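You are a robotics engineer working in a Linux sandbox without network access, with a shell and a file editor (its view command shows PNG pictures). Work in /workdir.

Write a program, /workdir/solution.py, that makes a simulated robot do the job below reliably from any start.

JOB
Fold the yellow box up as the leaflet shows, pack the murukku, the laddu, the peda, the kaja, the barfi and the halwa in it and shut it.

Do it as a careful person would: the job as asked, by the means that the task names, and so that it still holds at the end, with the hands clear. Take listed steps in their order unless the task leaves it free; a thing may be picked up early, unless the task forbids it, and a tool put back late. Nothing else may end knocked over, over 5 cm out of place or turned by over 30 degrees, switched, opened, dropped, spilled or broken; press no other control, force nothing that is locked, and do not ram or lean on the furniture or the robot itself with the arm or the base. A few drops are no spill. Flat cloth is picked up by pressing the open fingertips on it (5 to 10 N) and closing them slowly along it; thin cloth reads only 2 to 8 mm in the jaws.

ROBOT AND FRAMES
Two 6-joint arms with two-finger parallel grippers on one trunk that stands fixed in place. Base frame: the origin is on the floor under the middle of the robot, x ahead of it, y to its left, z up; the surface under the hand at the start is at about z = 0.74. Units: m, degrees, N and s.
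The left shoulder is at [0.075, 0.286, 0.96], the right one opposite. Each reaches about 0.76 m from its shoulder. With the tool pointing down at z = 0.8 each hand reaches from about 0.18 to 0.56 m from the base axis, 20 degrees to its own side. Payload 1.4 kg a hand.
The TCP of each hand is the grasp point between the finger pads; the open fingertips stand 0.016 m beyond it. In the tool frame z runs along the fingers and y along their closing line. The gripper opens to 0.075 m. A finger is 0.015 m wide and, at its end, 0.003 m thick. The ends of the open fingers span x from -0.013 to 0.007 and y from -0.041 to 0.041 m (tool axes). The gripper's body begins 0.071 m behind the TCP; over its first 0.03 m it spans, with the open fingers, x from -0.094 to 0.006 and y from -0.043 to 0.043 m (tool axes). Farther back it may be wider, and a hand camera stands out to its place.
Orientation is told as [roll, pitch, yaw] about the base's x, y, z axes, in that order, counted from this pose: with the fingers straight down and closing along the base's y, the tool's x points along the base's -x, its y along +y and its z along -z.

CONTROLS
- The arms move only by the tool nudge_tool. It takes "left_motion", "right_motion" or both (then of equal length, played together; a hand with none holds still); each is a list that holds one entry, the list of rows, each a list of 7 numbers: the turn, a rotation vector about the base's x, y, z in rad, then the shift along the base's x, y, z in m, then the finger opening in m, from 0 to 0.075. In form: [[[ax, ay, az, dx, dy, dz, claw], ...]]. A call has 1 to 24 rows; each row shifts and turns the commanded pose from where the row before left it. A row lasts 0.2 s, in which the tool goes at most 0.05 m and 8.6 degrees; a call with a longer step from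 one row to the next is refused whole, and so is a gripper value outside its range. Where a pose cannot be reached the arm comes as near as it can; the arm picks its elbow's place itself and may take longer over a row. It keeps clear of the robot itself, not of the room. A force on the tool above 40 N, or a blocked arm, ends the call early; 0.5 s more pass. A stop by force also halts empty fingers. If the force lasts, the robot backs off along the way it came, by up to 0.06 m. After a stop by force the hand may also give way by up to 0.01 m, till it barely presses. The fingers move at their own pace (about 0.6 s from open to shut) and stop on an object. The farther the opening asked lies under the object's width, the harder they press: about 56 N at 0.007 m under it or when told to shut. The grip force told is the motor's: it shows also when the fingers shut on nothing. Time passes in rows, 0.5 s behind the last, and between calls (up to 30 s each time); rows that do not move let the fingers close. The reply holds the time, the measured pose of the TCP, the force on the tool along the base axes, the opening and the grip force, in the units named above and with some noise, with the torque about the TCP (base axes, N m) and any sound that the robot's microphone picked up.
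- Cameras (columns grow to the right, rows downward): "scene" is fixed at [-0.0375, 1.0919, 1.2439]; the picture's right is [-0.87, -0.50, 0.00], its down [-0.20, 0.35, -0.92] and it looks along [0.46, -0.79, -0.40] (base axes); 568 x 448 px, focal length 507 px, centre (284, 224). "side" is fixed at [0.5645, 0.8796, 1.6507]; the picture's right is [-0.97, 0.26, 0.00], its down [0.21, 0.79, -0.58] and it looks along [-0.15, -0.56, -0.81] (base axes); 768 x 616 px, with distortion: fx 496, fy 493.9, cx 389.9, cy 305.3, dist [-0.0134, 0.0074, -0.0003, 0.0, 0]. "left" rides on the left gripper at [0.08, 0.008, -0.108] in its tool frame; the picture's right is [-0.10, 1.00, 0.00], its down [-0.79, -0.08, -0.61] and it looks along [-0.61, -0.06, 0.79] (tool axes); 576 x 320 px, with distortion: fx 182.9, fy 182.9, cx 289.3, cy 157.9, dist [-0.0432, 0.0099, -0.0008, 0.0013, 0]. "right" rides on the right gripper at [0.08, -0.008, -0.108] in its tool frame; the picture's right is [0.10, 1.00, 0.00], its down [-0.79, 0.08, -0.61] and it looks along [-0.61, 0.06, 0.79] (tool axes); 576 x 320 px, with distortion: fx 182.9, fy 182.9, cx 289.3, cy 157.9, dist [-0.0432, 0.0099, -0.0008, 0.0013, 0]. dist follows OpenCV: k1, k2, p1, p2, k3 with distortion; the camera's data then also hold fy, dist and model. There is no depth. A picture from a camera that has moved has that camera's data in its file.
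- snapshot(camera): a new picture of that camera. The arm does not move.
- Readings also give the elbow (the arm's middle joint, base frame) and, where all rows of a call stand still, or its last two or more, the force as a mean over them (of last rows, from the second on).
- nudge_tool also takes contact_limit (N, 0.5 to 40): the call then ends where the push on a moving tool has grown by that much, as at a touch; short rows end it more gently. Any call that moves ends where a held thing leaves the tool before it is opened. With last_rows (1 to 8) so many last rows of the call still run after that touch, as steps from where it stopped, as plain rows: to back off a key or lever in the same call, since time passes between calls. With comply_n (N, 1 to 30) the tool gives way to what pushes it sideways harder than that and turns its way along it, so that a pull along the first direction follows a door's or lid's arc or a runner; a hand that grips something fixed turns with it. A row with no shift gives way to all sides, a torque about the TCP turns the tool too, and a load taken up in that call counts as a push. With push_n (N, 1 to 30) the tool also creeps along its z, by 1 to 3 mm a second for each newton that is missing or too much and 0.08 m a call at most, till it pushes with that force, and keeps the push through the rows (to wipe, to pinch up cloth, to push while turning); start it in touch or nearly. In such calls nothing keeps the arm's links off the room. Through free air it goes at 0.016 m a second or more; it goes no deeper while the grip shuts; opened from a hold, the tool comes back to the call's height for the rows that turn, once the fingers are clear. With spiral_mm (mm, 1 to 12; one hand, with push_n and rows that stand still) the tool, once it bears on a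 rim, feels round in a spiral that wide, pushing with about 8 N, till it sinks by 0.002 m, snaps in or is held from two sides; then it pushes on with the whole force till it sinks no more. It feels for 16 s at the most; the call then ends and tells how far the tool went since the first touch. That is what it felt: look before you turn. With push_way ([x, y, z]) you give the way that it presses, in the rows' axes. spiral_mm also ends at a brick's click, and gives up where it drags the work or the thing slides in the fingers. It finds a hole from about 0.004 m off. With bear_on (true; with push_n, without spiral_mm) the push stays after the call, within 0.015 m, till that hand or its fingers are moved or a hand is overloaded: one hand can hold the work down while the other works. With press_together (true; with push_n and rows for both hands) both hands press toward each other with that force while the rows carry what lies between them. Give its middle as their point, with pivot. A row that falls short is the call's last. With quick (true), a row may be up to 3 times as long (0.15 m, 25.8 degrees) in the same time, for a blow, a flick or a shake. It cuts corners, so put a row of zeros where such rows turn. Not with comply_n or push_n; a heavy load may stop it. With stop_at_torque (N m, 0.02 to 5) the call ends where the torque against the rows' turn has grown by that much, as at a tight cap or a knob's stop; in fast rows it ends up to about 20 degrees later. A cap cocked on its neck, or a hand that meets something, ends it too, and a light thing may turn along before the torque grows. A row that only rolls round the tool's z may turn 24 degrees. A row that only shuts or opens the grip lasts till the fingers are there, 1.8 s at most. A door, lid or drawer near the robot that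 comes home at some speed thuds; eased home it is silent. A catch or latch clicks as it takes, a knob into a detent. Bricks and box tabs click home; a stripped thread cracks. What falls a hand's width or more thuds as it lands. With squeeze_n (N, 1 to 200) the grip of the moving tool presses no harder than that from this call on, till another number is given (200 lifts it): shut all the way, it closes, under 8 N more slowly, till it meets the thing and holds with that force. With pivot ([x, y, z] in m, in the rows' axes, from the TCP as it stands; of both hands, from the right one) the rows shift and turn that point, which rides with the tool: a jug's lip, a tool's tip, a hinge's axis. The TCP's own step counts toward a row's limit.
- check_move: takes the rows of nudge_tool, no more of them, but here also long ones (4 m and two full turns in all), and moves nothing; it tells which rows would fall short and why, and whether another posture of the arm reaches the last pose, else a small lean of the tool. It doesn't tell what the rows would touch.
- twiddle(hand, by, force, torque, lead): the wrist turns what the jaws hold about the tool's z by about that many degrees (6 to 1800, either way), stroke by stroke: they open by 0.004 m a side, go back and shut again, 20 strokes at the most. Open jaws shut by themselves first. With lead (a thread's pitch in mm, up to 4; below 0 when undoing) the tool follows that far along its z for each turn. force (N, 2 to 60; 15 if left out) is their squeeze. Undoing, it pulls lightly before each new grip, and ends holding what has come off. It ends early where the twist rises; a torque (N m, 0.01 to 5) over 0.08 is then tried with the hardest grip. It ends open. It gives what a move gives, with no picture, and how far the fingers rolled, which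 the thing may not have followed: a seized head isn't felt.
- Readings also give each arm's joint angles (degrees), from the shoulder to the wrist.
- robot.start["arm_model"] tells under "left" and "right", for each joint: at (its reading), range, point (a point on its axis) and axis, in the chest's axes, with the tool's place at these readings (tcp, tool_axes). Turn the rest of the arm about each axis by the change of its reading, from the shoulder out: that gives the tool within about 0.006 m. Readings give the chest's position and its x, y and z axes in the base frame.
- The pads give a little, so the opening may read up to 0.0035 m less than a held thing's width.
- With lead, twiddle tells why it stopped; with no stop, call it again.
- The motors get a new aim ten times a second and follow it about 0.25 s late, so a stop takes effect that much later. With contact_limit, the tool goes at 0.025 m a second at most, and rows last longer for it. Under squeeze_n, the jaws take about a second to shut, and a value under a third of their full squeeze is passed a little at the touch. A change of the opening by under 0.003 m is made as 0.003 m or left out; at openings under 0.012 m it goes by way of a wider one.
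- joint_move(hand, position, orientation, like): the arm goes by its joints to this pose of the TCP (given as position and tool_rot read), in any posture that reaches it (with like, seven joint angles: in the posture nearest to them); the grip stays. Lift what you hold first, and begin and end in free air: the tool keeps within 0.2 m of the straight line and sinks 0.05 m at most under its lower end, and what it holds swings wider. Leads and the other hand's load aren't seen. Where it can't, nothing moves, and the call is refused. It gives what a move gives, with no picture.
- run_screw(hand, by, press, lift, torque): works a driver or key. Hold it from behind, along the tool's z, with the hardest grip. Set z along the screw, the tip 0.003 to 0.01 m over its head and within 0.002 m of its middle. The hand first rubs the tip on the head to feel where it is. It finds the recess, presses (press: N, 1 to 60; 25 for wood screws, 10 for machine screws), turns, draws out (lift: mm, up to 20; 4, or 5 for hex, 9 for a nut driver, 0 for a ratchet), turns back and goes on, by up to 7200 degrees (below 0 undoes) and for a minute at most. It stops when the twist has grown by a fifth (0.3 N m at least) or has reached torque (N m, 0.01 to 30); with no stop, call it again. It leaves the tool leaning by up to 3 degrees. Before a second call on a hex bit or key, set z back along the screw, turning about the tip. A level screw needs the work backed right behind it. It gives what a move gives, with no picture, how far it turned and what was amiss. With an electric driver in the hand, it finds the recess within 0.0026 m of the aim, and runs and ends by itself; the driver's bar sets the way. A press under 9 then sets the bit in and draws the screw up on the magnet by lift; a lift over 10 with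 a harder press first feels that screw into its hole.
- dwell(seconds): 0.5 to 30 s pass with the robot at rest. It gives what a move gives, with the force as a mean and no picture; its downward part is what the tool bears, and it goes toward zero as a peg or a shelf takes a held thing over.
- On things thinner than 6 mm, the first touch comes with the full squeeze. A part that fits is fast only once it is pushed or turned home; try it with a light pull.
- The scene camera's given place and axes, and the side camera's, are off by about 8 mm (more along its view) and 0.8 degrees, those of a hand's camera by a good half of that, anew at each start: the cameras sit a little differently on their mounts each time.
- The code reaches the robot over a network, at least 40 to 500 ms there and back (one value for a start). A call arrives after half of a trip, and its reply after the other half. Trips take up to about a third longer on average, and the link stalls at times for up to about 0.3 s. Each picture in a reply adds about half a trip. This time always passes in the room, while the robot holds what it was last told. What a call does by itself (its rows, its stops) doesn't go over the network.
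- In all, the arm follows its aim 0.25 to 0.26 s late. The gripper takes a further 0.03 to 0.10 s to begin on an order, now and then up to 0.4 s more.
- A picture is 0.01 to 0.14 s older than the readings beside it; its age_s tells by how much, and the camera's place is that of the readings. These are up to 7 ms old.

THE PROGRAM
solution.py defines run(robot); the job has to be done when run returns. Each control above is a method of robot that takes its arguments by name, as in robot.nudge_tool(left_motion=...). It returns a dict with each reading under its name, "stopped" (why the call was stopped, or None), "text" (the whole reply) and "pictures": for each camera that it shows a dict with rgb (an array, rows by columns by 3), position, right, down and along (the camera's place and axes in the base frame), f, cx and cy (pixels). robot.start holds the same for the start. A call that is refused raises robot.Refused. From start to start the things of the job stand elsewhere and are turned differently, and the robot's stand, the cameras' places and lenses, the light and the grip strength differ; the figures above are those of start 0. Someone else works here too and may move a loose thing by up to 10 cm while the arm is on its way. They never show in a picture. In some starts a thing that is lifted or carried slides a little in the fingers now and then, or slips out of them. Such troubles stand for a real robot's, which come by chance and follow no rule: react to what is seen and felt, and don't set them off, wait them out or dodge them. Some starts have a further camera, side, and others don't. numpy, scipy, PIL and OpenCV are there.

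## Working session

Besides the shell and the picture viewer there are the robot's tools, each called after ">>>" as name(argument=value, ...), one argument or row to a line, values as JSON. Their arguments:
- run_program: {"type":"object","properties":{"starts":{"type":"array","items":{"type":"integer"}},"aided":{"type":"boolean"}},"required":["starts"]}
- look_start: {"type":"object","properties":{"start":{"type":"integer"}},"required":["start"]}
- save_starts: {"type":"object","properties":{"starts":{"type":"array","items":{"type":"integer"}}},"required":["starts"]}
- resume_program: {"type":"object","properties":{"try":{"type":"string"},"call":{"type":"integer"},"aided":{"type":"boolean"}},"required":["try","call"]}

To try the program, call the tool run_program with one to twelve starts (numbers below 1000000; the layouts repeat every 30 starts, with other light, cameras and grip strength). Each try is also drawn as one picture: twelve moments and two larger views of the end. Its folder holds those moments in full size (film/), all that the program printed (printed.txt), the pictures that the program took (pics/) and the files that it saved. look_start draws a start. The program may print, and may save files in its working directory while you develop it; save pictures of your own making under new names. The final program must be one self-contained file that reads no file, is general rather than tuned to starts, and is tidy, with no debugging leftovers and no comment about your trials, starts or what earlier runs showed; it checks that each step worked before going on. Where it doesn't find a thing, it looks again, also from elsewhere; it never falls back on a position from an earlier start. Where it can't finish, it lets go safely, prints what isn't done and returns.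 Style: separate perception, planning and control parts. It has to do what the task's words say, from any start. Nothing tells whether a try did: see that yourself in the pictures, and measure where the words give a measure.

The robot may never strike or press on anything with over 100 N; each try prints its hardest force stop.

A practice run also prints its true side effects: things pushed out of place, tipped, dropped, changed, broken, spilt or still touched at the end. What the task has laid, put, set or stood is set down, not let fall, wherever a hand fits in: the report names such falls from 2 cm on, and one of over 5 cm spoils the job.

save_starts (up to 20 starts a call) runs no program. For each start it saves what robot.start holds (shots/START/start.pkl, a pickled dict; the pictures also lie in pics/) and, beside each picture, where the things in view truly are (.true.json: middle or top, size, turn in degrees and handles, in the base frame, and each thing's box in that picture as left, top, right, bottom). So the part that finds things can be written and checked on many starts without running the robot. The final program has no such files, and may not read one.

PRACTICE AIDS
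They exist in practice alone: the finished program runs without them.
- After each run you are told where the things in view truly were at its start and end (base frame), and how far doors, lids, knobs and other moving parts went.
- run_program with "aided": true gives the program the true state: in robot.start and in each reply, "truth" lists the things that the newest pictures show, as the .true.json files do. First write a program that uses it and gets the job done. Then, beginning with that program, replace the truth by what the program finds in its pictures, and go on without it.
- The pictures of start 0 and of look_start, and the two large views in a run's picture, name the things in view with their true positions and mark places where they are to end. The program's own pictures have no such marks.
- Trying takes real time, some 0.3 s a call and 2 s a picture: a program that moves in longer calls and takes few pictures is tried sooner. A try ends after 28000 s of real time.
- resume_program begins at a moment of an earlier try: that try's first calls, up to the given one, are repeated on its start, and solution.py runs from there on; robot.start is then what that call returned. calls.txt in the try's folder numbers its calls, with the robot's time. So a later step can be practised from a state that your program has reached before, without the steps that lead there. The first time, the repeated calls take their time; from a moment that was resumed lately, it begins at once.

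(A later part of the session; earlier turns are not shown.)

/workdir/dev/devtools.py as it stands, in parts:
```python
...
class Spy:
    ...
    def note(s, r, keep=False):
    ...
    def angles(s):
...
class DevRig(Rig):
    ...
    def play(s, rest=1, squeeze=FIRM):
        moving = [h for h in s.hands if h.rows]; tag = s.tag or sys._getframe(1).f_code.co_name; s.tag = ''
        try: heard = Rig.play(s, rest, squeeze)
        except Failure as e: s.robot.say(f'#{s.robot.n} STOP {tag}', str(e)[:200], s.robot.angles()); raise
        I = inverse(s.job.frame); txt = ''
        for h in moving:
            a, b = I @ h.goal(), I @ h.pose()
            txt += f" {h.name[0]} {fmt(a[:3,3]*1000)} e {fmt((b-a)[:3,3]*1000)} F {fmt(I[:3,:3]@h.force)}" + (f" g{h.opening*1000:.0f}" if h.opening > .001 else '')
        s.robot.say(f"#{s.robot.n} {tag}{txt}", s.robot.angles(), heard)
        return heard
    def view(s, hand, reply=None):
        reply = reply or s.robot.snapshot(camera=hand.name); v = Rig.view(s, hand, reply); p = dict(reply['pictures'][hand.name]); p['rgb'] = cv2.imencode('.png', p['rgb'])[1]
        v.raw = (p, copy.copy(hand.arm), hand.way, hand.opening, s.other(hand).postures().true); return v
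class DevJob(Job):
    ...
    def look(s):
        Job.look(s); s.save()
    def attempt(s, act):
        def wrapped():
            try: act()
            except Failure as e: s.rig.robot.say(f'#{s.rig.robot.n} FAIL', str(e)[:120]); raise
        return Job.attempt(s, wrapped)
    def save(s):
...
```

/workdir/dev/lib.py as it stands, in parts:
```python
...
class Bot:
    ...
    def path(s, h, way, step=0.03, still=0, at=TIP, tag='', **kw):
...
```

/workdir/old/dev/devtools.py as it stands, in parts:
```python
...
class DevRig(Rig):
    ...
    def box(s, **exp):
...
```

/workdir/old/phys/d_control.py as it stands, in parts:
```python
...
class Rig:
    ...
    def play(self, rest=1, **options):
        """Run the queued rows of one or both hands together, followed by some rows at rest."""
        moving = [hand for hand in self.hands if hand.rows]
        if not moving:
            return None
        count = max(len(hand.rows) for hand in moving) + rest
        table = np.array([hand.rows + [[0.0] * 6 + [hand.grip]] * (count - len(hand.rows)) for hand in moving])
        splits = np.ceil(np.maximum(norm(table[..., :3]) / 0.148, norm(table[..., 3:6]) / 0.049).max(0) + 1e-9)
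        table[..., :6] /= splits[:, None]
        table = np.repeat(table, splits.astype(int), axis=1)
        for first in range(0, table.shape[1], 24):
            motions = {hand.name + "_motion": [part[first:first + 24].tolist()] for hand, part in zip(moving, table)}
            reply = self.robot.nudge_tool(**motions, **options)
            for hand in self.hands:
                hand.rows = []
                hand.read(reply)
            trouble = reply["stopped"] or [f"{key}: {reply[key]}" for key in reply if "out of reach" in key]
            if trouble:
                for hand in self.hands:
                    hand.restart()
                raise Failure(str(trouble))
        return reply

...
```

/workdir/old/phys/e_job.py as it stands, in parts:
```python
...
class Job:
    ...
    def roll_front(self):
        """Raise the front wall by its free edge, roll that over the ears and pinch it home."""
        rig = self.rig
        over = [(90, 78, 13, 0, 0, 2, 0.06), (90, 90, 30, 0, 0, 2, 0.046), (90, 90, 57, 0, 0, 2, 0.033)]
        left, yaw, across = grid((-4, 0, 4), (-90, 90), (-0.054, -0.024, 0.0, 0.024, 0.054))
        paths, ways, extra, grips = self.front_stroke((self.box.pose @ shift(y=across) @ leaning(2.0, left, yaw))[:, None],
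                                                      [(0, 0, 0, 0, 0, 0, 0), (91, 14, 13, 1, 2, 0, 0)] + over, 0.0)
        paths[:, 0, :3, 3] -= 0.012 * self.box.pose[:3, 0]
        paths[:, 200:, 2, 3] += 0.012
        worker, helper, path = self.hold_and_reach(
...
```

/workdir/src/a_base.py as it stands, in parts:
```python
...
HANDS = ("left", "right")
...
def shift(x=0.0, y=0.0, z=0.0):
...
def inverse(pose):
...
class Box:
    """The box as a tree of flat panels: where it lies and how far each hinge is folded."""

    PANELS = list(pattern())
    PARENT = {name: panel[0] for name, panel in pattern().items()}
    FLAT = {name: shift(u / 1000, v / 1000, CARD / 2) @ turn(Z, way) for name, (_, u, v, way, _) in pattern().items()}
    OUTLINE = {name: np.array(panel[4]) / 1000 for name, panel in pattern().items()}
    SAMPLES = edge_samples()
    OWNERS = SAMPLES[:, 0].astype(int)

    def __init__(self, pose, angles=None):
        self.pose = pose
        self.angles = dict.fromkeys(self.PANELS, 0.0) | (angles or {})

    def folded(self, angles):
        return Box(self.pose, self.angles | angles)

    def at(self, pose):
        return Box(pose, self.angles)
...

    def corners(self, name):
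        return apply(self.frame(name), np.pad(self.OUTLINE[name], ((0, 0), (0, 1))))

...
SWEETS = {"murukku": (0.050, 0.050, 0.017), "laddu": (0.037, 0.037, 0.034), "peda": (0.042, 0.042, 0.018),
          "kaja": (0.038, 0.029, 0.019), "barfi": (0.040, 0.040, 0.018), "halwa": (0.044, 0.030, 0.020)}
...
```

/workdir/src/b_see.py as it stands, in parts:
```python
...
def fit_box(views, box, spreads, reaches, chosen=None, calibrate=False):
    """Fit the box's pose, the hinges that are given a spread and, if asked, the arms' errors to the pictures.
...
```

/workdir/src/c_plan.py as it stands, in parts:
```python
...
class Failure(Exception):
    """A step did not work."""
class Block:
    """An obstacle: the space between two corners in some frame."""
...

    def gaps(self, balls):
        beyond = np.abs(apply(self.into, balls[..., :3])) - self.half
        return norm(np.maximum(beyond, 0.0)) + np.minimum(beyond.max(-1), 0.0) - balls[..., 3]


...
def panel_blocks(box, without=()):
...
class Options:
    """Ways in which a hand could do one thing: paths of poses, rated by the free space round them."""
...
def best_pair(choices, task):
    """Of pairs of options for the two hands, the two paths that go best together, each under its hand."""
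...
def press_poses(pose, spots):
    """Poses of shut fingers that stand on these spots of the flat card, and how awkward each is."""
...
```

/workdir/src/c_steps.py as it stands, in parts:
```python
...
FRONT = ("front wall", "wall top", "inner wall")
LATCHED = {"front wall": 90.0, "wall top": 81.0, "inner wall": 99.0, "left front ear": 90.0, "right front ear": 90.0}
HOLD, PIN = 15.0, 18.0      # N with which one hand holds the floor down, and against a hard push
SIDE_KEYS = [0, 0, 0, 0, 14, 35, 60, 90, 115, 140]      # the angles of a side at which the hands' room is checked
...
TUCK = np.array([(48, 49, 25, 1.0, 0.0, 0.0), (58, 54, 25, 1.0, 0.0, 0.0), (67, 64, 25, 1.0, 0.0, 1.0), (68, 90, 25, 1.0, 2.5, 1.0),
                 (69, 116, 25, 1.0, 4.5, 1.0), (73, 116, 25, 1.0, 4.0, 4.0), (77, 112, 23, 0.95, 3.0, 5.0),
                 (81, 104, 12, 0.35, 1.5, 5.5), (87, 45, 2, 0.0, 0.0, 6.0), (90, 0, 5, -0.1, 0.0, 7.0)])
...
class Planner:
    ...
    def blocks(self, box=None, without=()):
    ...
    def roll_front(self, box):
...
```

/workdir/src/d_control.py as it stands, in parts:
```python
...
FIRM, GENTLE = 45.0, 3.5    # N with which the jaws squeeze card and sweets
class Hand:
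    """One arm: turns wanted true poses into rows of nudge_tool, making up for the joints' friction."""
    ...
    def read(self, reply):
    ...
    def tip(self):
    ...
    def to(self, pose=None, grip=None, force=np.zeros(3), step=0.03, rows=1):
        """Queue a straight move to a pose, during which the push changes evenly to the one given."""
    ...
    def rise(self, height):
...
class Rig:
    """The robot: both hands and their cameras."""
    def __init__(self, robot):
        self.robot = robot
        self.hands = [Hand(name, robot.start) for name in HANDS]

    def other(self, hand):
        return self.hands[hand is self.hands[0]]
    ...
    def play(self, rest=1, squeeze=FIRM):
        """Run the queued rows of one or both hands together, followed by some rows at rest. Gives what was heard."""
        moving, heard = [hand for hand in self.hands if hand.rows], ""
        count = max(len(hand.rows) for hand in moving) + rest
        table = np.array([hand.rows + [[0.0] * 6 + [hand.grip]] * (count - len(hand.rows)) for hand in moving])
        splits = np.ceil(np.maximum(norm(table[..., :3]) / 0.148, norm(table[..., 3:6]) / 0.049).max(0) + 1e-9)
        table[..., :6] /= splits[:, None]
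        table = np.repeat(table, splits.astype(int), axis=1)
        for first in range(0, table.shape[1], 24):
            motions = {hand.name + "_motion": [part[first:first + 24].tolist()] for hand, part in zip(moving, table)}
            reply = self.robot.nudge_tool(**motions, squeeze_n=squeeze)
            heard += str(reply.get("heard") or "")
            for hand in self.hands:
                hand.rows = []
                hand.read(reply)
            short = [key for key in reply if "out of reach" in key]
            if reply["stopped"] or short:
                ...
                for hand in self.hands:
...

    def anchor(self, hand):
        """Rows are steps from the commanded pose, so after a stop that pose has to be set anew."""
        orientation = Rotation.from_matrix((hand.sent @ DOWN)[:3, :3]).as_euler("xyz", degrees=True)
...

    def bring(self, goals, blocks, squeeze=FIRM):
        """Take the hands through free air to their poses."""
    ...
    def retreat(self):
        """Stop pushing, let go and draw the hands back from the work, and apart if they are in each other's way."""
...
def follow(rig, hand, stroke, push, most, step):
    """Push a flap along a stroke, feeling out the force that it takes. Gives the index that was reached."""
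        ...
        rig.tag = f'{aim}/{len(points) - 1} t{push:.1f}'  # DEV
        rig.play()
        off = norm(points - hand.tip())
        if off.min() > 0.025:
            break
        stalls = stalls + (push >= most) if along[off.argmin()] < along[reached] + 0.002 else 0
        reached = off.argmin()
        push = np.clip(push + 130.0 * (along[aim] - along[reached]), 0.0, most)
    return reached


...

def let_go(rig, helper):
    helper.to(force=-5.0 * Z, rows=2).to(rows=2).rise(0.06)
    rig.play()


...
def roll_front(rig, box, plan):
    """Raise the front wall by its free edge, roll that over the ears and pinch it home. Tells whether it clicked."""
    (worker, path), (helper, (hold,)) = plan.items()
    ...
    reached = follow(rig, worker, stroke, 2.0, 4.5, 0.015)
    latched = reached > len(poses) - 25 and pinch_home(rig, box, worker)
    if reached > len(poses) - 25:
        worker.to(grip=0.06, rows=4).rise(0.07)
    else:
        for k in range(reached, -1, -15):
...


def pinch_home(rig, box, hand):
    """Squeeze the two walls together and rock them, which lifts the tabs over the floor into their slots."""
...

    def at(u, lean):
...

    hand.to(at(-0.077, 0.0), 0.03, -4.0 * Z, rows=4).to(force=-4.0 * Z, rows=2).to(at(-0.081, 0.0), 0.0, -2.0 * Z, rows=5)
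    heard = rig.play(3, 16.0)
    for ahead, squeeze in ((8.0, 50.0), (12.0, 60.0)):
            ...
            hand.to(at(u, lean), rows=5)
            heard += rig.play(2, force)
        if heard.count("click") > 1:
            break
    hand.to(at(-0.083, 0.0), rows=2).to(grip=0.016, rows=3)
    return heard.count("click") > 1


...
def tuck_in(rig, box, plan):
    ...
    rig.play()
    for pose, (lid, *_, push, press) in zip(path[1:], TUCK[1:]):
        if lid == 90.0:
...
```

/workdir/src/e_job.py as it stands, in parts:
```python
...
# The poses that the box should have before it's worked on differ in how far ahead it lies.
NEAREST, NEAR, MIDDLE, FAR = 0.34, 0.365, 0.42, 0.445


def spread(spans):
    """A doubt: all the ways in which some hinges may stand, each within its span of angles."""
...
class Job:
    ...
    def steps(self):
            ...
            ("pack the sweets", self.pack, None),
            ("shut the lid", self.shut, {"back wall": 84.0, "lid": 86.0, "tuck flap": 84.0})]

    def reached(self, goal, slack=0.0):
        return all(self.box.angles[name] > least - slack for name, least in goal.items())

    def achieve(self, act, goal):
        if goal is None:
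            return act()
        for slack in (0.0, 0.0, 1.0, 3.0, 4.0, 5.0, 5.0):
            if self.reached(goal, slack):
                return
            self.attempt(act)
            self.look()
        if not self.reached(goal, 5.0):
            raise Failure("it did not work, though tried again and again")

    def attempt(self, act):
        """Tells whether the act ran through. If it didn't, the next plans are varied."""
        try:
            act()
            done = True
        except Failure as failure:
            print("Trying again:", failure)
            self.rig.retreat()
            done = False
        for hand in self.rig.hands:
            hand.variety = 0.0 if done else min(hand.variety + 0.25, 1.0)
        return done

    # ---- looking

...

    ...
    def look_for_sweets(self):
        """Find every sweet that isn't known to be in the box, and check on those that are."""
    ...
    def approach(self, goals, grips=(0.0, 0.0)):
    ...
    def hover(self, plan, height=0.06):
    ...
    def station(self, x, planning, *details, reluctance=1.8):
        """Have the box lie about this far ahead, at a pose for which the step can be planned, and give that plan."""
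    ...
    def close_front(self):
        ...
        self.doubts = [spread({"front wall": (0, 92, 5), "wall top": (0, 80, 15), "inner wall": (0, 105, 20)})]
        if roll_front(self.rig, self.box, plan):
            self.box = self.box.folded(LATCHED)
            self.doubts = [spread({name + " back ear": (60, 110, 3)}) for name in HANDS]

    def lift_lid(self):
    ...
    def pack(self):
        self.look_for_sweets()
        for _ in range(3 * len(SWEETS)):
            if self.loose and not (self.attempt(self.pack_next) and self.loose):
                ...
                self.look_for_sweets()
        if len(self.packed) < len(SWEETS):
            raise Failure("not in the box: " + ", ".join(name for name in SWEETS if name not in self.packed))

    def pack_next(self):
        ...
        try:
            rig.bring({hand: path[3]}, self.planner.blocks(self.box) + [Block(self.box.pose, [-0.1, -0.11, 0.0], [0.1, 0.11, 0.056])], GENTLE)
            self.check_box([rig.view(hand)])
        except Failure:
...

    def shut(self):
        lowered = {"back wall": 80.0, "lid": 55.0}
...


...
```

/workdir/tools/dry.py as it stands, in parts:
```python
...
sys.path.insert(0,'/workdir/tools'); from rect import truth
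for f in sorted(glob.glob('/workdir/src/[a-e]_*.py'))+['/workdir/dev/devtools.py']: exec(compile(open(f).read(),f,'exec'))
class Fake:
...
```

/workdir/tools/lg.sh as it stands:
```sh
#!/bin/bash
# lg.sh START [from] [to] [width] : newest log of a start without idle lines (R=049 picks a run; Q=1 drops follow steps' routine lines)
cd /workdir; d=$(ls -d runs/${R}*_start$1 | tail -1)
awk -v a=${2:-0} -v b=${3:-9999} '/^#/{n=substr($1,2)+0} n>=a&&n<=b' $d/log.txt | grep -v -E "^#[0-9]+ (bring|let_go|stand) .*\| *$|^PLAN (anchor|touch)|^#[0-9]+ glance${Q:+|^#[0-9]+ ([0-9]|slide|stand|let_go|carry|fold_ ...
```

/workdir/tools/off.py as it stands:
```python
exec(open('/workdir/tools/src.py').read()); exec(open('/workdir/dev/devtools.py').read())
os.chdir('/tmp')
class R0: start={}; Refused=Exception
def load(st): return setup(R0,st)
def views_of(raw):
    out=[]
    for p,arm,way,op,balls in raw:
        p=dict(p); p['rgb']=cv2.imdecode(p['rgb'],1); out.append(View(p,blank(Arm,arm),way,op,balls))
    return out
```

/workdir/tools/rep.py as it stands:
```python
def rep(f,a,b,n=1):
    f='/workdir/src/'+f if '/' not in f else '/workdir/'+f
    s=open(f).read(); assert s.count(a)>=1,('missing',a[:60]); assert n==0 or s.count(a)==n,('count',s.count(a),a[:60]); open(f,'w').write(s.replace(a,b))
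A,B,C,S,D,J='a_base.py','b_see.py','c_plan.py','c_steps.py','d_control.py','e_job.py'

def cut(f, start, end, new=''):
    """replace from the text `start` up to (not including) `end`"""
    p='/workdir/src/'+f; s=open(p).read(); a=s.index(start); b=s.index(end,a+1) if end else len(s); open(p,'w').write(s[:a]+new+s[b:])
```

```bash
cd /workdir && R=065 tools/lg.sh 1 364 392 170 | grep -v "bring\|glance\|slide"; R=065 tools/lg.sh 1 428 450 170 | grep -v "bring\|glance\|slide"; R=065 tools/lg.sh 1 505 706 150 | grep -v "bring.*| *$\|slide\|SWEETS\|pick" | grep -v "bring[^|]*$"
```

```text
#364 LOOK 375/428 442,209,10 e 0,0,0 ls=91(-1) rs=93(+1)
PLAN tip the box r 1 0.43
#369 tip_over r -96,-66,14 e -8,-17,-12 F -7,-4,10 | 466,241,8 
#370 tip_over r -83,-94,70 e -1,2,2 F 3,2,0 g34 | 471,243,8 
#374 LOOK 378/419 467,249,9 e 0,1,1 fw=-1(-1) ls=91(-1) rs=92(+0)
#374 FAIL the front wall still lies flat
#375 retreat l -88,25,139 e 1,-1,2 F -2,0,-0 r -107,-78,140 e 1,1,2 F 1,2,-1
#376 retreat l -95,48,194 e 2,-2,1 F 0,-1,-2
#377 retreat r -121,-99,195 e 0,4,2 F -1,1,0
#381 LOOK 369/409 467,247,9 e 1,-1,1 
PLAN tip the box r 0 0.02
PLAN move the box l3:0.97 r42:0.80 gap 164
#386 carry l 7,89,36 e 8,-5,3 F -3,3,-0 r -26,-115,36 e -3,7,3 F 3,0,0 | 465,229,-4 
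#387 carry l 10,111,86 e 2,-1,-2 F 0,0,-1 r -30,-137,86 e 1,3,2 F 0,1,-2
#391 LOOK 383/430 460,234,-3 e -1,-1,0 ls=91(-1) rs=91(-1)
PLAN tip the box l 25 -0.65
#428 102/216 t1.6 l -74,24,89 e -4,0,1 F -5,0,4 g5 | fw=90 iw=10 lfe=90 rfe=90 wt=12 
#429 125/216 t2.2 l -75,24,78 e -2,0,2 F -2,-1,5 g32 | iw=14 wt=34 
#430 146/216 t2.4 l -78,24,65 e 3,0,0 F 1,0,6 g50 | iw=13 rfe=91 wt=60 
#431 165/216 t2.6 l -77,24,52 e 1,1,1 F -1,0,6 g58 | iw=21 rfe=90 wt=72 
#432 189/216 t2.6 l -75,24,37 e 0,0,2 F 1,-1,6 g47 | fw=88 iw=19 wt=98 
#433 216/216 t2.8 l -77,24,25 e 6,0,4 F 0,0,8 g33 | 450,222,-1 iw=37 
#434 216/216 t3.6 l -77,24,25 e 6,-1,2 F 0,0,6 g33 | iw=39 
#435 216/216 t4.0 l -77,24,25 e 6,0,1 F 2,0,6 g33 | iw=40 
#436 pinch_home l -81,24,11 e 6,-1,3 F 1,0,2 g23 | fw=89 iw=63 wt=97 
#437 pinch_home l -81,24,11 e 1,-1,4 F 3,2,4 g14 | 451,222,-1 iw=103 rs=91 wt=71 
#438 pinch_home l -83,24,11 e 2,-1,3 F -1,0,1 g9 | 450,222,-1 fw=90 iw=109 
#439 pinch_home l -83,24,11 e 1,0,3 F -5,1,2 g9 | 451,223,-1 iw=103 rs=92 wt=77 
#441 STOP pinch_home the move was stopped: stopped in row 7 (left hand): the arm was blocked; the commanded pose is now the measured one | 444,227,2 t5 bw=-2 iw=98 wt=82
#441 FAIL the move was stopped: stopped in row 7 (left hand): the arm was blocked; the commanded pose is now the measured one
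#442 retreat l -90,23,13 e 2,0,0 F 0,-1,0 g55 r 23,-13,16 e -1,-1,0 F 1,0,0 | 444,228,2 bw=0 iw=96 wt=84 
#443 retreat l -101,24,72 e 6,0,2 F 0,0,-3 g55
#444 retreat r 11,-53,60 e -5,-3,-10 F 3,3,0 | 442,223,2 ls=90 rs=91 
#450 LOOK 359/445 439,228,3 e 1,0,0 fw=87(-2) wt=75(-9) iw=100(+4) lfe=84(-6)
#450 DONE roll the front wall over t=830 real=854 cpu=58
PLAN lift the lid r40:0.36 l11:-0.03 gap 92
PLAN pack murukku 1 [2.  1.9 2.  1.5 1.5 1.7]
#519 put l -28,0,5 e -1,0,2 F -1,-1,3 g46
#520 put l -28,0,86 e 2,-2,0 F -1,-1,-2 g58
PLAN pack laddu 1 [1.9 1.9 1.5 1.5 1.7]
#527 put l -27,52,9 e 1,1,1 F -1,0,1 g34
#528 put l -27,52,90 e 2,0,0 F 0,0,-1 g45
PLAN pack peda 2 [1.9 1.5 1.5 1.7]
#535 put l 42,0,5 e 1,0,1 F 1,0,2 g39
#536 put l 42,0,86 e 2,1,0 F -1,-1,-1 g51
PLAN pack kaja 1 [1.5 1.5 1.7]
#542 ALARM 90,69,6 true 1,-2,1
#544 put l 91,-279,9 e 2,-2,4 F 0,0,1 g28
#545 put l 91,-279,90 e 1,-1,-1 F 0,1,-1 g40
#545 FAIL the box is not where it was
#546 retreat l 92,-280,89 e 2,-3,3 F -1,2,0 g60 r -35,-580,209 e 0,0,0 F 1,-1,1
#547 retreat l 87,-250,141 e 1,0,-1 F 2,-2,0 g60
#551 LOOK 305/331 349,200,-3 e 2,-1,1 lfe=82(-8) rfe=85(-4)
PLAN pack kaja 0 [1.7 1.2 1.2]
#563 put l -28,-56,7 e -2,0,2 F -1,0,3 g28
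#564 put l -28,-56,88 e 2,-2,1 F 0,-1,-1 g40
PLAN pack barfi 1 [1.5 1.3]
#569 bring l 43,55,90 e -3,-1,-2 F -1,0,0 g39 | 352,207,1 bw=37 
#570 ALARM 96,55,22 true 1,-11,-4
#572 put l 173,-183,10 e 1,-3,4 F 1,-1,0 g39
#573 put l 173,-183,91 e 1,-2,-1 F 1,-1,-1 g51
#573 FAIL the box is not where it was
#574 retreat l 174,-185,89 e 5,-5,6 F -2,1,0 g71 r -31,-582,208 e 1,0,-1 F 1,-1,1
#575 retreat l 138,-193,137 e 2,1,-2 F 3,-2,0 g71
#579 LOOK 314/338 348,210,2 e 0,-1,1 lfe=84(-6) rfe=83(-7)
PLAN pack barfi 1 [1.6 1.1]
#589 bring l 43,55,90 e -2,0,-3 F 1,0,1 g38 | 351,216,6 bw=38 l=19 
#591 put l 43,55,9 e 1,5,7 F -2,0,6 g39
#592 put l 43,55,90 e 3,3,2 F -1,0,-1 g50
PLAN pack halwa 0 [1.5]
#599 ALARM 86,64,21 true 0,-10,-4
#601 put l 153,-300,10 e 1,0,2 F 1,1,1 g29
#602 put l 153,-300,91 e 2,0,-2 F -1,0,-0 g40
#602 FAIL the box is not where it was
#603 retreat l 155,-300,89 e 2,-1,4 F -3,3,0 g60 r -82,-587,208 e 0,-1,0 F 1,-1,1
#604 retreat l 142,-266,137 e 0,-1,-3 F 3,-2,0 g60
#608 LOOK 309/343 349,220,6 e 2,0,0 fw=85(-4) rfe=80(-10) WRONG
PLAN pack halwa 0 [1.2]
#620 put l 44,-58,9 e 2,-1,3 F -1,1,4 g29
#621 put l 44,-58,90 e 2,-2,2 F -1,-1,-1 g40
#625 LOOK 289/347 347,220,7 e 0,0,0 lfe=82(-8) WRONG
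#629 DONE pack the sweets t=1250 real=1312 cpu=93
PLAN lower the lid l10:0.56 r9:0.54 gap 78
PLAN move the box l0:0.99 r1:0.99 gap 87
#633 carry l 3,86,36 e 5,-1,1 F -3,3,0 r -21,-123,36 e -3,-2,1 F 2,-2,0 | 344,191,-3 ls=92 
#634 carry l 6,107,86 e 3,-1,0 F 0,-1,-1 r -24,-144,86 e 0,2,-1 F 0,0,-2
#638 LOOK 319/390 341,194,-2 e 1,-1,0 ls=90(-1) rs=92(+0)
PLAN lower the lid l10:0.57 r9:0.53 gap 78
#640 bring r 173,-141,166 e -1,3,-2 F 3,4,1 | bw=37 
#643 1 s5.5 l 173,123,126 e 4,2,1 F 2,1,-1 r 173,-123,126 e 2,-1,1 F -3,-4,0
#644 2 s5.5 l 166,103,131 e 2,-3,-2 F 2,3,0 r 166,-103,131 e 2,4,2 F -3,-6,-1 | lw=83 rw=84 
#645 3 s5.5 l 165,94,131 e 2,-2,-3 F 3,6,0 r 166,-94,131 e 1,2,2 F -2,-9,-1 | 344,192,-3 bw=38 lw=93 rw=96 
#646 3 s5.0 l 165,94,131 e 2,-3,-3 F 3,5,-1 r 166,-94,131 e 0,2,2 F -2,-6,1
#647 7 s4.5 l 102,94,150 e 0,-1,-4 F 3,3,0 r 102,-94,150 e -3,0,-3 F 2,-1,2 | 343,192,-3 lbe=89 lw=92 l=29 rbe=89 rw=95 
#648 10 s4.4 l 54,94,144 e 0,0,-6 F 2,4,-1 r 54,-94,144 e -3,0,-6 F 3,-2,1 | 342,192,-2 l=32 rw=92 
#649 13 s4.4 l 10,94,123 e 1,-1,-3 F 0,3,1 r 10,-94,123 e 0,-1,-6 F 3,-2,0 | 338,190,-2 lbe=90 l=35 rbe=90 
#650 15 s4.5 l -9,94,102 e 2,-1,-1 F 2,4,2 r -9,-94,102 e 1,-1,-4 F 2,-2,-1 | 334,190,-1 lw=91 l=47 
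#651 18 s4.5 l -21,94,66 e 2,-2,1 F 0,3,2 r -21,-94,66 e 2,-1,-2 F 1,-4,2 | 334,189,-2 l=68 
#652 lower_lid l -21,118,116 e 2,-1,1 F 1,0,-1 r -21,-119,116 e -1,1,-1 F 0,0,-1 | lw=90 rw=90 
#656 LOOK 343/402 335,192,0 e 5,0,1 bw=95 l=64(-4) lw=68(-22) rw=72(-18) WRONG
PLAN tuck the flap in l7:0.90 r45:0.45 gap 21
#659 bring r 115,0,90 e 1,2,2 F -1,-1,-1 | bw=90 
#661 ALARM 268,182,7 true 0,0,0
#661 FAIL the box is not where it was
#662 retreat l -44,-1,167 e 2,-2,0 F -1,1,-1 g56 r 116,1,92 e 1,3,3 F 1,1,0
#663 retreat l -69,-1,221 e 2,0,0 F 1,1,-1 g56
#664 retreat r 107,-24,146 e -2,4,0 F 3,3,-0
#669 LOOK 348/449 332,193,-1 e 2,1,1 
PLAN tuck the flap in l7:0.87 r45:0.36 gap 21
#675 tuck_in r 103,0,30 e 3,-2,-2 F 3,3,-1
#676 tuck_in l -60,0,139 e 2,-1,0 F 0,0,1 g36 r 103,0,30 e 3,-2,-2 F 4,3,-2
#677 tuck_in l -68,0,109 e -2,5,-2 F -1,1,2 g36 r 103,0,30 e 3,-2,-2 F 3,3,-1 | tf=63 
#678 tuck_in l -60,0,99 e -1,4,0 F -4,0,3 g36 r 103,0,30 e -2,-3,-7 F 4,2,-1 | tf=92 
#679 tuck_in l -50,0,94 e 0,4,1 F -5,1,2 g36 r 103,0,30 e -2,-3,-6 F 6,1,0 | tf=117 
#680 tuck_in l -52,0,83 e 0,3,1 F -3,1,4 g36 r 103,0,30 e -4,-2,-6 F 3,-2,0 | l=72 tf=121 
#681 tuck_in l -55,0,73 e 1,2,0 F -2,1,5 g36 r 103,0,30 e -4,-1,-6 F 1,-1,-1 | l=77 tf=119 
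#682 tuck_in l -58,0,69 e 6,2,3 F -5,1,5 g38 r 103,0,30 e -1,-1,-6 F 0,0,0 | bw=87 l=83 rbe=89 tf=110 
#683 tuck_in l -62,0,61 e 2,2,-1 F -2,1,2 g36 r 103,0,30 e 2,0,-1 F 1,1,-1 | 335,189,-2 bw=89 iw=96 l=89 rbe=90 tf=90 
#684 tuck_in l -65,0,53 e 1,2,0 F -1,0,6 g44 r 103,0,30 e 2,0,-1 F 1,0,-1 | bw=90 l=91 tf=89 
#685 tuck_in l -65,0,53 e 1,2,0 F 1,-1,7 g44 r 103,0,30 e -3,0,-1 F 2,0,-1
#686 tuck_in l -65,0,53 e 0,2,0 F 2,0,14 g44 r 103,0,30 e -4,0,-1 F 5,1,3
#687 tuck_in l -65,0,113 e 4,0,0 F -1,0,0 g44 r 115,0,90 e -2,3,2 F 0,1,-1
#688 bring r -35,-574,210 e 1,0,-1 F 2,0,1 | lw=88 
#689 bring l -38,54,143 e 2,-1,0 F 2,-1,1 | ls=91 
#690 bring r -13,-57,147 e -8,-5,-3 F -3,-3,-1 | rs=90 rw=88 
#692 LOOK 436/471 339,192,-1 e 8,0,1 bw=93 l=86(-5) tf=70 lw=83(-5) rw=83(-5) WRONG
PLAN tuck the flap in l7:0.90 r45:0.45 gap 21
#697 ALARM 277,254,8 true 0,0,0
#697 FAIL the box is not where it was
#698 retreat l -42,0,169 e 2,-1,0 F -1,1,-1 g56 r 111,1,87 e 0,1,0 F 1,0,1
#699 retreat l -67,0,223 e 2,0,1 F 0,0,-3 g56
#700 retreat r 103,-24,141 e -2,4,1 F 3,3,1
#704 LOOK 380/469 333,193,0 e 2,1,1 tf=73(-17) WRONG
#704 DONE shut the lid t=1405 real=1473 cpu=109
```

```bash
cd /workdir && sed -n '/^def evidence/,/^def find_blank/p' src/b_see.py; cat tools/looks.py
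```

```text
def evidence(view, box, chosen, slack):
    """For each edge sample: 1 where the picture shows it within so many pixels, -1 where it shows no card."""
    faces, middles, outward, across, rims = view.outlines(box, chosen)
    inside = view.sample(view.yellow, faces - slack * norm(across)[..., None] * outward)
    shown = (inside > 0.0) & (view.sample(view.yellow, faces + (slack + 1.0) * across) < 0.0)
    if rims.any():
        grooves = cv2.dilate(view.grooves, np.ones((int(slack) // 2 * 2 + 1,) * 2, np.uint8))
        shown = np.maximum(shown, rims * np.clip(view.sample(grooves, middles) / 0.3, 0.0, 1.5))
    return shown - 1.0 * (inside < 0.0)


def match_edges(view, box, chosen, reach):
    """Look for the box's outline and rims within so many pixels.

    Gives the samples that should show, their places, a pixel's step across them and how many steps off they
    were found (nan if not at all).
    """
    faces, middles, _, across, rims = view.outlines(box, chosen)
    outer = view.sample(view.cover(box), faces + 4.0 * across) == 0
    rise = (STAND_EDGE[1] - faces[:, 2]) / (view.pose[2, 3] - faces[:, 2])
    clear = faces[:, 0] + rise.clip(0.0, 1.0) * (view.pose[0, 3] - faces[:, 0]) > STAND_EDGE[0] + 0.015
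    used = (outer | rims) & clear & (view.sample(view.seen, faces + 4.0 * across) * view.sample(view.seen, faces - 3.0 * across) > 0.0)
    points, across, outer = np.where(outer[:, None], faces, middles)[used], across[used], outer[used]
    steps = np.arange(-reach - 3.0, reach + 4.1, 0.5)
    lines = points[:, None] + steps[:, None] * across[:, None]
    yellow, chroma, grooves = view.sample(view.yellow, lines), view.sample(view.chroma, lines, 1), view.sample(view.grooves, lines, 1)
    response = np.where(outer[:, None], (chroma[:, 4:-10] - chroma[:, 8:-6]) / 8.0, grooves[:, 6:-8] / 0.15)
    valid = ~outer[:, None] | (yellow[:, 2:-12] > 0.0) & (yellow[:, 14:] < 0.0)
    before, middle, after = response[:, :-2], response[:, 1:-1], response[:, 2:]
    peaks = valid[:, 1:-1] & (middle > 1.0) & (middle >= before) & (middle > after)
    best = np.arange(len(points)), (peaks * middle * np.exp(-(steps[7:-9] / reach) ** 2)).argmax(1)
    offsets = (steps[7:-9] + 0.25 * (before - after) / np.minimum(before + after - 2 * middle, -1e-6))[best]
    return np.flatnonzero(chosen)[used], points, across, np.where(peaks[best], offsets, np.nan)


def fit_box(views, box, spreads, reaches, chosen=None, calibrate=False):
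    """Fit the box's pose, the hinges that are given a spread and, if asked, the arms' errors to the pictures.

    Gives the box and, for each edge sample, how often it should have shown and how often it did.
    """
    chosen = np.ones(len(Box.OWNERS), bool) if chosen is None else chosen
    arms = list(dict.fromkeys(view.arm for view in views)) if calibrate else []
    scale, start = np.r_[0.03, 0.03, 10.0, list(spreads.values())], box
    moved = np.transpose([np.ones(len(chosen))] * 3 + [Box.moved_by((name,)) for name in spreads])
    state = np.concatenate([0.0 * scale] + [(arm.errors - Arm.ERROR_MEAN) / Arm.ERROR_SPREAD for arm in arms]
                           + [view.wobble / WOBBLE for view in views])
    own, *slots = np.split(np.arange(len(state)), np.cumsum([len(scale)] + [17] * len(arms) + [6] * (len(views) - 1)))
    slots, sways = dict(zip(arms + views, slots)), {}
    for view in views:
        sways[view] = np.zeros((len(state), 6))
        sways[view][slots[view]] = twists(functools.partial(view.camera, view.arm.errors), view.wobble, WOBBLE)
        if calibrate:
            sways[view][slots[view.arm]] = twists(functools.partial(view.camera, wobble=view.wobble), view.arm.errors, Arm.ERROR_SPREAD)
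    for reach in reaches:
        motions = np.r_[twists(lambda move: shift(*move[:2]) @ box.pose @ turn(Z, move[2]), np.zeros(3), scale[:3]),
                        np.reshape([twists(lambda angle: box.frame(name, angle[0]), np.zeros(1), [spread]) for name, spread in spreads.items()], (-1, 6))]
        slopes, misses, due, shown = [], [], np.zeros(len(chosen)), np.zeros(len(chosen))
        for view in views:
            samples, points, across, offsets = match_edges(view, box, chosen, reach)
            pulls = np.c_[across, cross(points, across)] / norm(across)[:, None] ** 2
            slope = -pulls @ sways[view].T
            slope[:, own] = pulls @ motions.T * moved[samples]
            slopes.append(slope[np.isfinite(offsets)])
            misses.append(offsets[np.isfinite(offsets)])
            due[samples] += 1
            shown[samples] += np.abs(offsets) < 2.0
        slopes, misses, noise = np.concatenate(slopes), np.concatenate(misses), max(0.5, reach / 6)
        step = np.zeros(len(state))
        for width in (4.0, 3.0, 2.0, 1.0, 1.0, 1.0):
            weighted = slopes.T / (1.0 + ((misses - slopes @ step) / (noise * width)) ** 2) / (2.0 * noise) ** 2
            step = np.linalg.solve(weighted @ slopes + np.eye(len(state)), weighted @ misses - state)
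        state = state + step
        x, y, yaw, *folds = state[own] * scale
        box = Box(shift(x, y) @ start.pose @ turn(Z, yaw), start.angles | {name: start.angles[name] + fold for name, fold in zip(spreads, folds)})
        for arm in arms:
            arm.errors = Arm.ERROR_MEAN + Arm.ERROR_SPREAD * state[slots[arm]]
        for view in views:
            view.wobble = WOBBLE * state[slots[view]]
            view.settle()
    return box, due, shown


def search_box(views, box, chosen, reach):
    """The box's pose on a coarse grid round the one given that fits the pictures best."""
    chosen = chosen & (np.arange(len(chosen)) % 6 == 0)
    for step, count, slack in ((0.02, int(reach / 0.02), 12.0), (0.007, 3, 5.0)):
        x, y, yaw = grid(*[step * np.arange(-count, count + 1)] * 2, 350.0 * step * np.arange(-4, 5))
        poses = shift(x, y) @ box.pose @ turn(Z, yaw)
        box = box.at(poses[sum(evidence(view, box.at(poses), chosen, slack).sum(1) for view in views).argmax()])
    return box


def search_angles(views, box, doubt):
    """The box with that row of a doubt's angles which fits the pictures best, in its edges and in its area."""
    telling = Box.moved_by(doubt) & (Box.SAMPLES[:, 1] > 0.01)
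    boxes = [box.folded(dict(zip(doubt, row))) for row in zip(*doubt.values())]
    edges = sum(evidence(view, box.folded(doubt), telling, slack).sum(1) for view in views for slack in (2.0, 5.0))
    areas = np.array([sum(np.vdot(view.yellow, view.cover(shape)) for view in views) for shape in boxes])
    return boxes[(edges + areas / 60.0).argmax()]


def find_box(views, box, doubts):
    """Find the box near where it should be, or else anywhere about. Gives None if the pictures don't fit.

    Each doubt gives, for some hinges, rows of angles that they may have.
    """
    doubted = [name for doubt in doubts for name in doubt]
    sure = ~Box.moved_by(doubted)
    spreads = {name: 6.0 if name in doubted else 2.0 for name, angle in box.angles.items() if name in doubted or angle > 8.0}
    best, top = None, 0.55
    for wide in (False, True):
        found = fit_box(views, search_box(views, box, sure, 0.12) if wide else box, {}, (12, 8, 5, 3), sure)[0]
        for doubt in doubts:
            found = search_angles(views, found, doubt)
        found, due, shown = fit_box(views, found, spreads, (6, 4, 3, 3))
        if best is None: find_box.log = (wide, due, shown)  # DEV
        if shown.sum() > top * max(due.sum(), 70.0):
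            find_box.log = (wide, due, shown)  # DEV
            best, top = found, shown.sum() / due.sum() + 0.02
        if top > 0.82:
            break
    return best


def box_has_moved(views, box):
    """Whether pictures from close by speak against the box's pose."""
    found, due, shown = fit_box(views, box, {}, (12, 8, 5, 3))
    box_has_moved.log = (due.sum(), shown.sum(), norm(found.corners("floor") - box.corners("floor")).max() * 1000)  # DEV
    return due.sum() > 30 and (shown.sum() < 0.35 * due.sum() or norm(found.corners("floor") - box.corners("floor")).max() > 0.006)


def find_blank(views, box):
"""looks.py pattern... : re-run find_box on saved looks, print errors vs truth (only the bad unless V=1)"""
import os; os.environ["OMP_NUM_THREADS"]=os.environ["OPENBLAS_NUM_THREADS"]="1"
exec(open('/workdir/tools/off.py').read())
os.environ['OMP_NUM_THREADS']='1'
def one(f):
    raw,now,(P,A),gauge,(pose,angles),doubts=pickle.load(open(f,'rb')); views=views_of(raw)
    found=find_box(views,Box(pose,angles),doubts); wide,due,shown=find_box.log; doubted=[n for d in doubts for n in d]
    txt=f"{f[14:-4]} {'wide '*wide}{shown.sum():.0f}/{due.sum():.0f}"
    if not found: return txt+' NONE',True,{}
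    e=np.zeros(3) if P is None else xyw(inverse(P)@found.pose); err={n:found.angles[n]-A[n] for n in A}
    bad=norm(e[:2])>4 or any(abs(v)>(14 if n in FRONT[1:] else 8 if 'wing' in n or 'tuck' in n else 4.5) for n,v in err.items())
    return txt+f" e {fmt(e)} "+' '.join(f"{KEY[n]}={found.angles[n]:.0f}({v:+.0f})" for n,v in err.items() if n in doubted or abs(v)>4),bad,{n:v for n,v in err.items() if n in doubted}
if __name__=='__main__':
    import multiprocessing as mp
    fs=[f for p in sys.argv[1:] for f in sorted(glob.glob('/workdir/runs/'+(p if 'look' in p else p+'*/look')+'*.pkl'))]
    cv2.setNumThreads(0)
    with mp.Pool(2) as pool: R=pool.map(one,fs)
    for t,bad,_ in R:
        if bad or os.environ.get('V'): print(t)
    print(len(R),'looks',sum(b for _,b,_ in R),'bad;',' '.join(f"{KEY[n]} {np.median(v):+.1f}/{np.median(np.abs(v)):.1f}" for n in Box.PANELS for v in [[e[n] for _,_,e in R if n in e]] if v))
```

```bash
cd /workdir && python3 - <<'E'
exec(open('/workdir/tools/rep.py').read())
rep(S,'''LATCHED = {"front wall": 90.0, "wall top": 81.0, "inner wall": 99.0, "left front ear": 90.0, "right front ear": 90.0}
''','')
rep(A,'''    OWNERS = SAMPLES[:, 0].astype(int)
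''','''    OWNERS = SAMPLES[:, 0].astype(int)
    LATCHED = {"front wall": 90.0, "wall top": 82.0, "inner wall": 98.0, "left front ear": 90.0, "right front ear": 90.0}
''')
rep(A,'''    def corners(self, name):
''','''    def held(self):
        """The angles of those hinges that other panels keep in place."""
        held = self.LATCHED if self.angles["front wall"] > 84.0 and self.angles["inner wall"] > 85.0 else {}
        if self.angles["back wall"] > 75.0 and self.angles["lid"] > 45.0:
            held = held | {hand + " wing": 89.0 for hand in HANDS if self.angles[hand + " wing"] > 80.0}
        return held | ({"back wall": 89.5, "tuck flap": 90.0} if self.angles["lid"] > 80.0 else {})

    def corners(self, name):
''')
rep(B,'''    spreads = {name: 6.0 if name in doubted else 2.0 for name, angle in box.angles.items() if name in doubted or angle > 8.0}
''','')
rep(B,'''        found, due, shown = fit_box(views, found, spreads, (6, 4, 3, 3))
''','''        spreads = {name: 6.0 if name in doubted else 2.0 for name, angle in box.angles.items()
                   if (name in doubted or angle > 8.0) and name not in found.held()}
        found, due, shown = fit_box(views, found.folded(found.held()), spreads, (6, 4, 3, 3))
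''')
rep(B,'.max() > 0.006)','.max() > 0.008)')
rep(C,'''    def gaps(self, balls):
''','''    def grown(self, by):
        return Block(inverse(self.into), -self.half - by, self.half + by)

    def gaps(self, balls):
''')
# clicks
rep(D,'''        self.hands = [Hand(name, robot.start) for name in HANDS]
''','''        self.hands = [Hand(name, robot.start) for name in HANDS]
        self.clicks = 0
''')
rep(D,'''followed by some rows at rest. Gives what was heard."""
        moving, heard = [hand for hand in self.hands if hand.rows], ""
''','''followed by some rows at rest."""
        moving = [hand for hand in self.hands if hand.rows]
''')
rep(D,'''            heard += str(reply.get("heard") or "")
''','''            self.clicks += str(reply.get("heard")).count("click")
            if reply.get("heard"): note('heard', reply["heard"])  # DEV
''')
rep(D,'''        return heard

    def anchor''','''
    def anchor''')
rep(D,''' and pinch it home. Tells whether it clicked."""''',''' and pinch it home."""''')
rep(D,'''    latched = reached > len(poses) - 25 and pinch_home(rig, box, worker)
    if reached > len(poses) - 25:
        worker.to(grip=0.06, rows=4).rise(0.07)
''','''    if reached > len(poses) - 25:
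        pinch_home(rig, box, worker)
''')
rep(D,'''    let_go(rig, helper)
    return latched
''','''    let_go(rig, helper)
''')
rep(D,'    heard = rig.play(3, 16.0)','    rig.play(3, 16.0)')
rep(D,'''            heard += rig.play(2, force)
        if heard.count("click") > 1:
''','''            rig.play(2, force)
        if rig.clicks > 1:
''')
rep(D,'''.to(grip=0.016, rows=3)
    return heard.count("click") > 1
''','''.to(grip=0.016, rows=3).to(grip=0.06, rows=4).rise(0.07)
''')
rep(J,'''        if roll_front(self.rig, self.box, plan):
            self.box = self.box.folded(LATCHED)
            self.doubts = [spread({name + " back ear": (60, 110, 3)}) for name in HANDS]
''','''        self.rig.clicks = 0
        try:
            roll_front(self.rig, self.box, plan)
        finally:
            if self.rig.clicks > 1:
                self.box = self.box.folded(Box.LATCHED)
                self.doubts = [spread({name + " back ear": (60, 110, 3)}) for name in HANDS]
''')
rep('dev/devtools.py','try: heard = Rig.play(s, rest, squeeze)','try: Rig.play(s, rest, squeeze)')
rep('dev/devtools.py',''', s.robot.angles(), heard)
        return heard''',''', s.robot.angles())''')
# side: follow the box if it slid
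rep(D,'''        rig.play()
        reached = follow(rig, worker, stroke, *((5.0, 9.0, 0.01) if last < 90.0 else (5.0, 7.0, 0.014)))
''','''        rig.play()
        slid = out @ (seat[:3, 3] - worker.tip()) - 0.003
        if slid > 0.022:
            break
        if slid > 0.003 and first < 30.0:
            box, path, poses[:] = box.at(shift(*(-slid * out)) @ box.pose), shift(*(-slid * out)) @ path, shift(*(-slid * out)) @ poses
        reached = follow(rig, worker, stroke, *((5.0, 9.0, 0.01) if last < 90.0 else (5.0, 7.0, 0.014)))
''')
# job loop
cut(J,'            ("shut the lid", self.shut,','    def reached(','''            ("lower the lid", self.lower_lid, LOWERED),
            ("tuck the flap in", self.tuck_in, {"lid": 85.0}),
            ("press the lid home", self.press_home, None)]

''')
cut(J,'    def achieve(','    # ---- looking','''    def achieve(self, act, goal):
        if goal is None:
            return act()
        for failures, slack in enumerate((0.0, 0.0, 1.0, 3.0, 4.0, 5.0, 5.0)):
            if self.reached(goal, slack):
                return
            self.attempt(act, failures)
            self.look()
        if not self.reached(goal, 5.0):
            raise Failure("it did not work, though tried again and again")

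    def attempt(self, act, failures):
        """Tells whether the act ran through. The more often it has failed, the more its plans are varied."""
        for hand in self.rig.hands:
            hand.variety = np.interp(failures, (0, 1, 5), (0.0, 0.1, 1.0))
        try:
            act()
            return True
        except Failure as failure:
            print("Trying again:", failure)
            self.rig.retreat()
            return False

''')
rep('dev/devtools.py','def attempt(s, act):','def attempt(s, act, failures):'); rep('dev/devtools.py','Job.attempt(s, wrapped)','Job.attempt(s, wrapped, failures)')
rep(J,'''NEAREST, NEAR, MIDDLE, FAR = 0.34, 0.365, 0.42, 0.445
''','''NEAREST, NEAR, MIDDLE, FAR = 0.34, 0.365, 0.42, 0.445
LOWERED = {"back wall": 80.0, "lid": 55.0, "left wing": 85.0, "right wing": 85.0}
''')
cut(J,'        for _ in range(3 * len(SWEETS)):','        if len(self.packed) < len(SWEETS):','''        failures = 0
        for _ in range(4 * len(SWEETS)):
            if self.loose and failures < 7:
                failures = 0 if self.attempt(self.pack_next, failures) else failures + 1
                if failures or not self.loose:
                    self.look()
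                    self.look_for_sweets()
''')
rep(J,'''            rig.bring({hand: path[3]}, self.planner.blocks(self.box) + [Block(self.box.pose, [-0.1, -0.11, 0.0], [0.1, 0.11, 0.056])], GENTLE)
''','''            card = [block.grown(0.018) for block in panel_blocks(self.box)] + [Block(self.box.pose, [-0.1, -0.11, 0.0], [0.1, 0.11, 0.06])]
            rig.bring({hand: path[3]}, self.planner.blocks() + card, GENTLE)
''')
cut(J,'    def shut(self):','\n\ndef run','''    def doubt_lid(self):
        self.doubts = [spread({"back wall": (89, 28, -4), "lid": (91, 10, -4)})] + [spread({name + " wing": (89, 40, -35)}) for name in HANDS]
        self.doubts[0]["tuck flap"] = np.where(self.doubts[0]["lid"] > 80.0, 90.0, 65.0)

    def lower_lid(self):
        plan = self.station(NEAREST, self.planner.lower_lid, reluctance=3.0)
        self.hover(plan, 0.04)
        box, self.box = self.box, self.box.folded({"back wall": 89.0, "lid": 68.0, "left wing": 89.0, "right wing": 89.0})
        self.doubt_lid()
        lower_lid(self.rig, box, plan)

    def tuck_in(self):
        self.achieve(self.lower_lid, LOWERED)
        plan = self.station(NEAREST, self.planner.tuck_in, reluctance=4.0)
        (worker, path), (helper, stops) = plan.items()
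        self.approach({worker: path[0], helper: shift(z=0.06) @ stops[0]}, [0.036, 0.0])
        self.box = self.box.folded({"lid": 90.0, "tuck flap": 90.0})
        self.doubt_lid()
        tuck_in(self.rig, self.box, plan)

    def press_lid(self):
        plan = self.station(NEAREST, self.planner.press_lid, reluctance=20.0)
        self.hover(plan)
        press_lid(self.rig, plan)

    def press_home(self):
        for failures in range(4):
            pressed = self.attempt(self.press_lid, failures)
            self.doubt_lid()
            self.look()
            if pressed and self.reached({"lid": 87.0}):
                return
        raise Failure("the lid does not stay shut")
''')
cut(D,'    for pose, (lid, *_, push, press) in zip(path[1:], TUCK[1:]):',None,'''    for pose, (*_, push, press) in zip(path[1:], TUCK[1:]):
        if worker.opening > worker.grip + 0.0015:
            worker.grip += 0.004
        worker.to(pose, force=push * box.pose[:3, 0] - press * Z, rows=3)
        helper.to(force=-0.8 * push * box.pose[:3, 0], rows=3)
        rig.play()
    helper.to(rows=2).to(behind, rows=2).rise(0.06)
    worker.to(grip=worker.grip + 0.006, force=worker.push, rows=3).to(rows=3).rise(0.06)
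    rig.play()


def press_lid(rig, plan):
    for hand, (pose,) in plan.items():
        hand.to(pose, step=0.012).to(force=-7.0 * Z, rows=4).to(force=-7.0 * Z, rows=3).to(rows=3).rise(0.06)
    rig.play()
''')
s=open('/workdir/src/c_steps.py').read().rstrip('\n')+'''

    def press_lid(self, box):
        """Both hands press on the shut lid's front corners, where the flap and the wings stiffen it."""
        options = []
        for hand in self.hands:
            poses, costs = press_poses(box.pose @ shift(z=0.05), [(-0.062, 0.06 * hand.side), (-0.05, 0.075 * hand.side)])
            options.append(Options(hand, poses[:, None], costs, self.blocks(), force=-7.0 * Z))
        return best_pair([options], "press the lid")


'''
open('/workdir/src/c_steps.py','w').write(s)
E
grep -n "LATCHED" src/*.py tools/*.py dev/devtools.py | cut -c1-80; cat tools/dry.py
```

```text
src/a_base.py:274:    LATCHED = {"front wall": 90.0, "wall top": 82.0, "inner wa
src/a_base.py:318:        held = self.LATCHED if self.angles["front wall"] > 84.
src/e_job.py:229:                self.box = self.box.folded(Box.LATCHED)
"""dry run against a perfect fake robot: dry.py start..."""
import sys,os,pickle,glob,time
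os.environ['OMP_NUM_THREADS']=os.environ['OPENBLAS_NUM_THREADS']='1'
sys.path.insert(0,'/workdir/tools'); from rect import truth
for f in sorted(glob.glob('/workdir/src/[a-e]_*.py'))+['/workdir/dev/devtools.py']: exec(compile(open(f).read(),f,'exec'))
class Fake:
    Refused=RuntimeError
    def __init__(f,s): f.start=pickle.load(open(f'/workdir/shots/{s}/start.pkl','rb')); f.s=s; f.t=0
    def nudge_tool(f,**kw):
        f.t+=.5+.2*len((kw.get('left_motion') or kw.get('right_motion'))[0]); return {'stopped':None,'t':f.t,'fake':1,'heard':'click click'*(kw['squeeze_n']==50)}
    def joint_move(f,**kw): return {'stopped':None,'t':f.t,'fake':1,'text':''}
    dwell=joint_move
_read=Hand.read
def rd(h,r):
    if 'fake' in r: h.q=h.aim; h.opening=max(h.grip,getattr(h,'thing',0))
    else: _read(h,r)
Hand.read=rd; Hand.learn_drag=lambda h:None; Hand.pose=Hand.goal
DevRig.view=lambda s,h,r=None:None
_pick,_put=pick,put
def pick(rig,h,p): h.thing=.035; _pick(rig,h,p)
def put(rig,h,p): _put(rig,h,p); h.thing=0
find_sweets=lambda v,t,known:{n:(1,p) for n,p in known.items()}
class DryJob(DevJob):
    def survey(s):
        T=truth(s.rig.robot.r.s); b=T['yellow box']; box=Box(shift(*b['centre'][:2],.74)@turn(Z,b['yaw']+90))
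        S=[n for n in SWEETS if n in T]; t=T.get('pink tray'); G={n:((k//2-1)*.085,.045-.09*(k%2)) for k,n in enumerate(SWEETS)}
        tray=shift(*t['centre'][:2],.74)@turn(Z,wrap(t['yaw']+90,180)) if t else shift(*np.mean([np.array(T[n]['centre'][:2])-G[n] for n in S],0),.74)
        s.loose={n:shift(*T[n]['centre'][:2],TRAY_Z)@turn(Z,T[n].get('yaw',90)) if n in T else tray@shift(*G[n],.004)@turn(Z,90) for n in SWEETS}
        g=globals(); g['find_blank']=lambda v,b:(box,1.); g['find_tray']=lambda v:tray; g['find_leaflet']=lambda v,b:(tray[0,3]+.04,tray[1,3]+.52)
        g['find_box']=lambda v,b,d:b; g['box_has_moved']=lambda v,b:False; Job.survey(s)
    def judge(s,v,f): s.frame=f.pose; s.rig.robot.say('LOOK',fmt(xyw(f.pose))); return f
    judge_glance=judge_sweets=lambda s,v:None
    save=lambda s:None
if __name__=='__main__':
    for s in map(int,sys.argv[1:]):
        os.makedirs(f'/tmp/dry/{s}',exist_ok=True); os.chdir(f'/tmp/dry/{s}'); t=time.time(); F=Fake(s); job=whole(F,cls=DryJob,upto=int(os.environ.get('U',99))); L=open('log.txt').read().splitlines()
        print(s,'calls',job.rig.robot.n,'t',round(F.t),'cpu',round(time.time()-t),' '.join(dict.fromkeys(l[5:] for l in L if l.startswith('LOOK'))),flush=True)
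```

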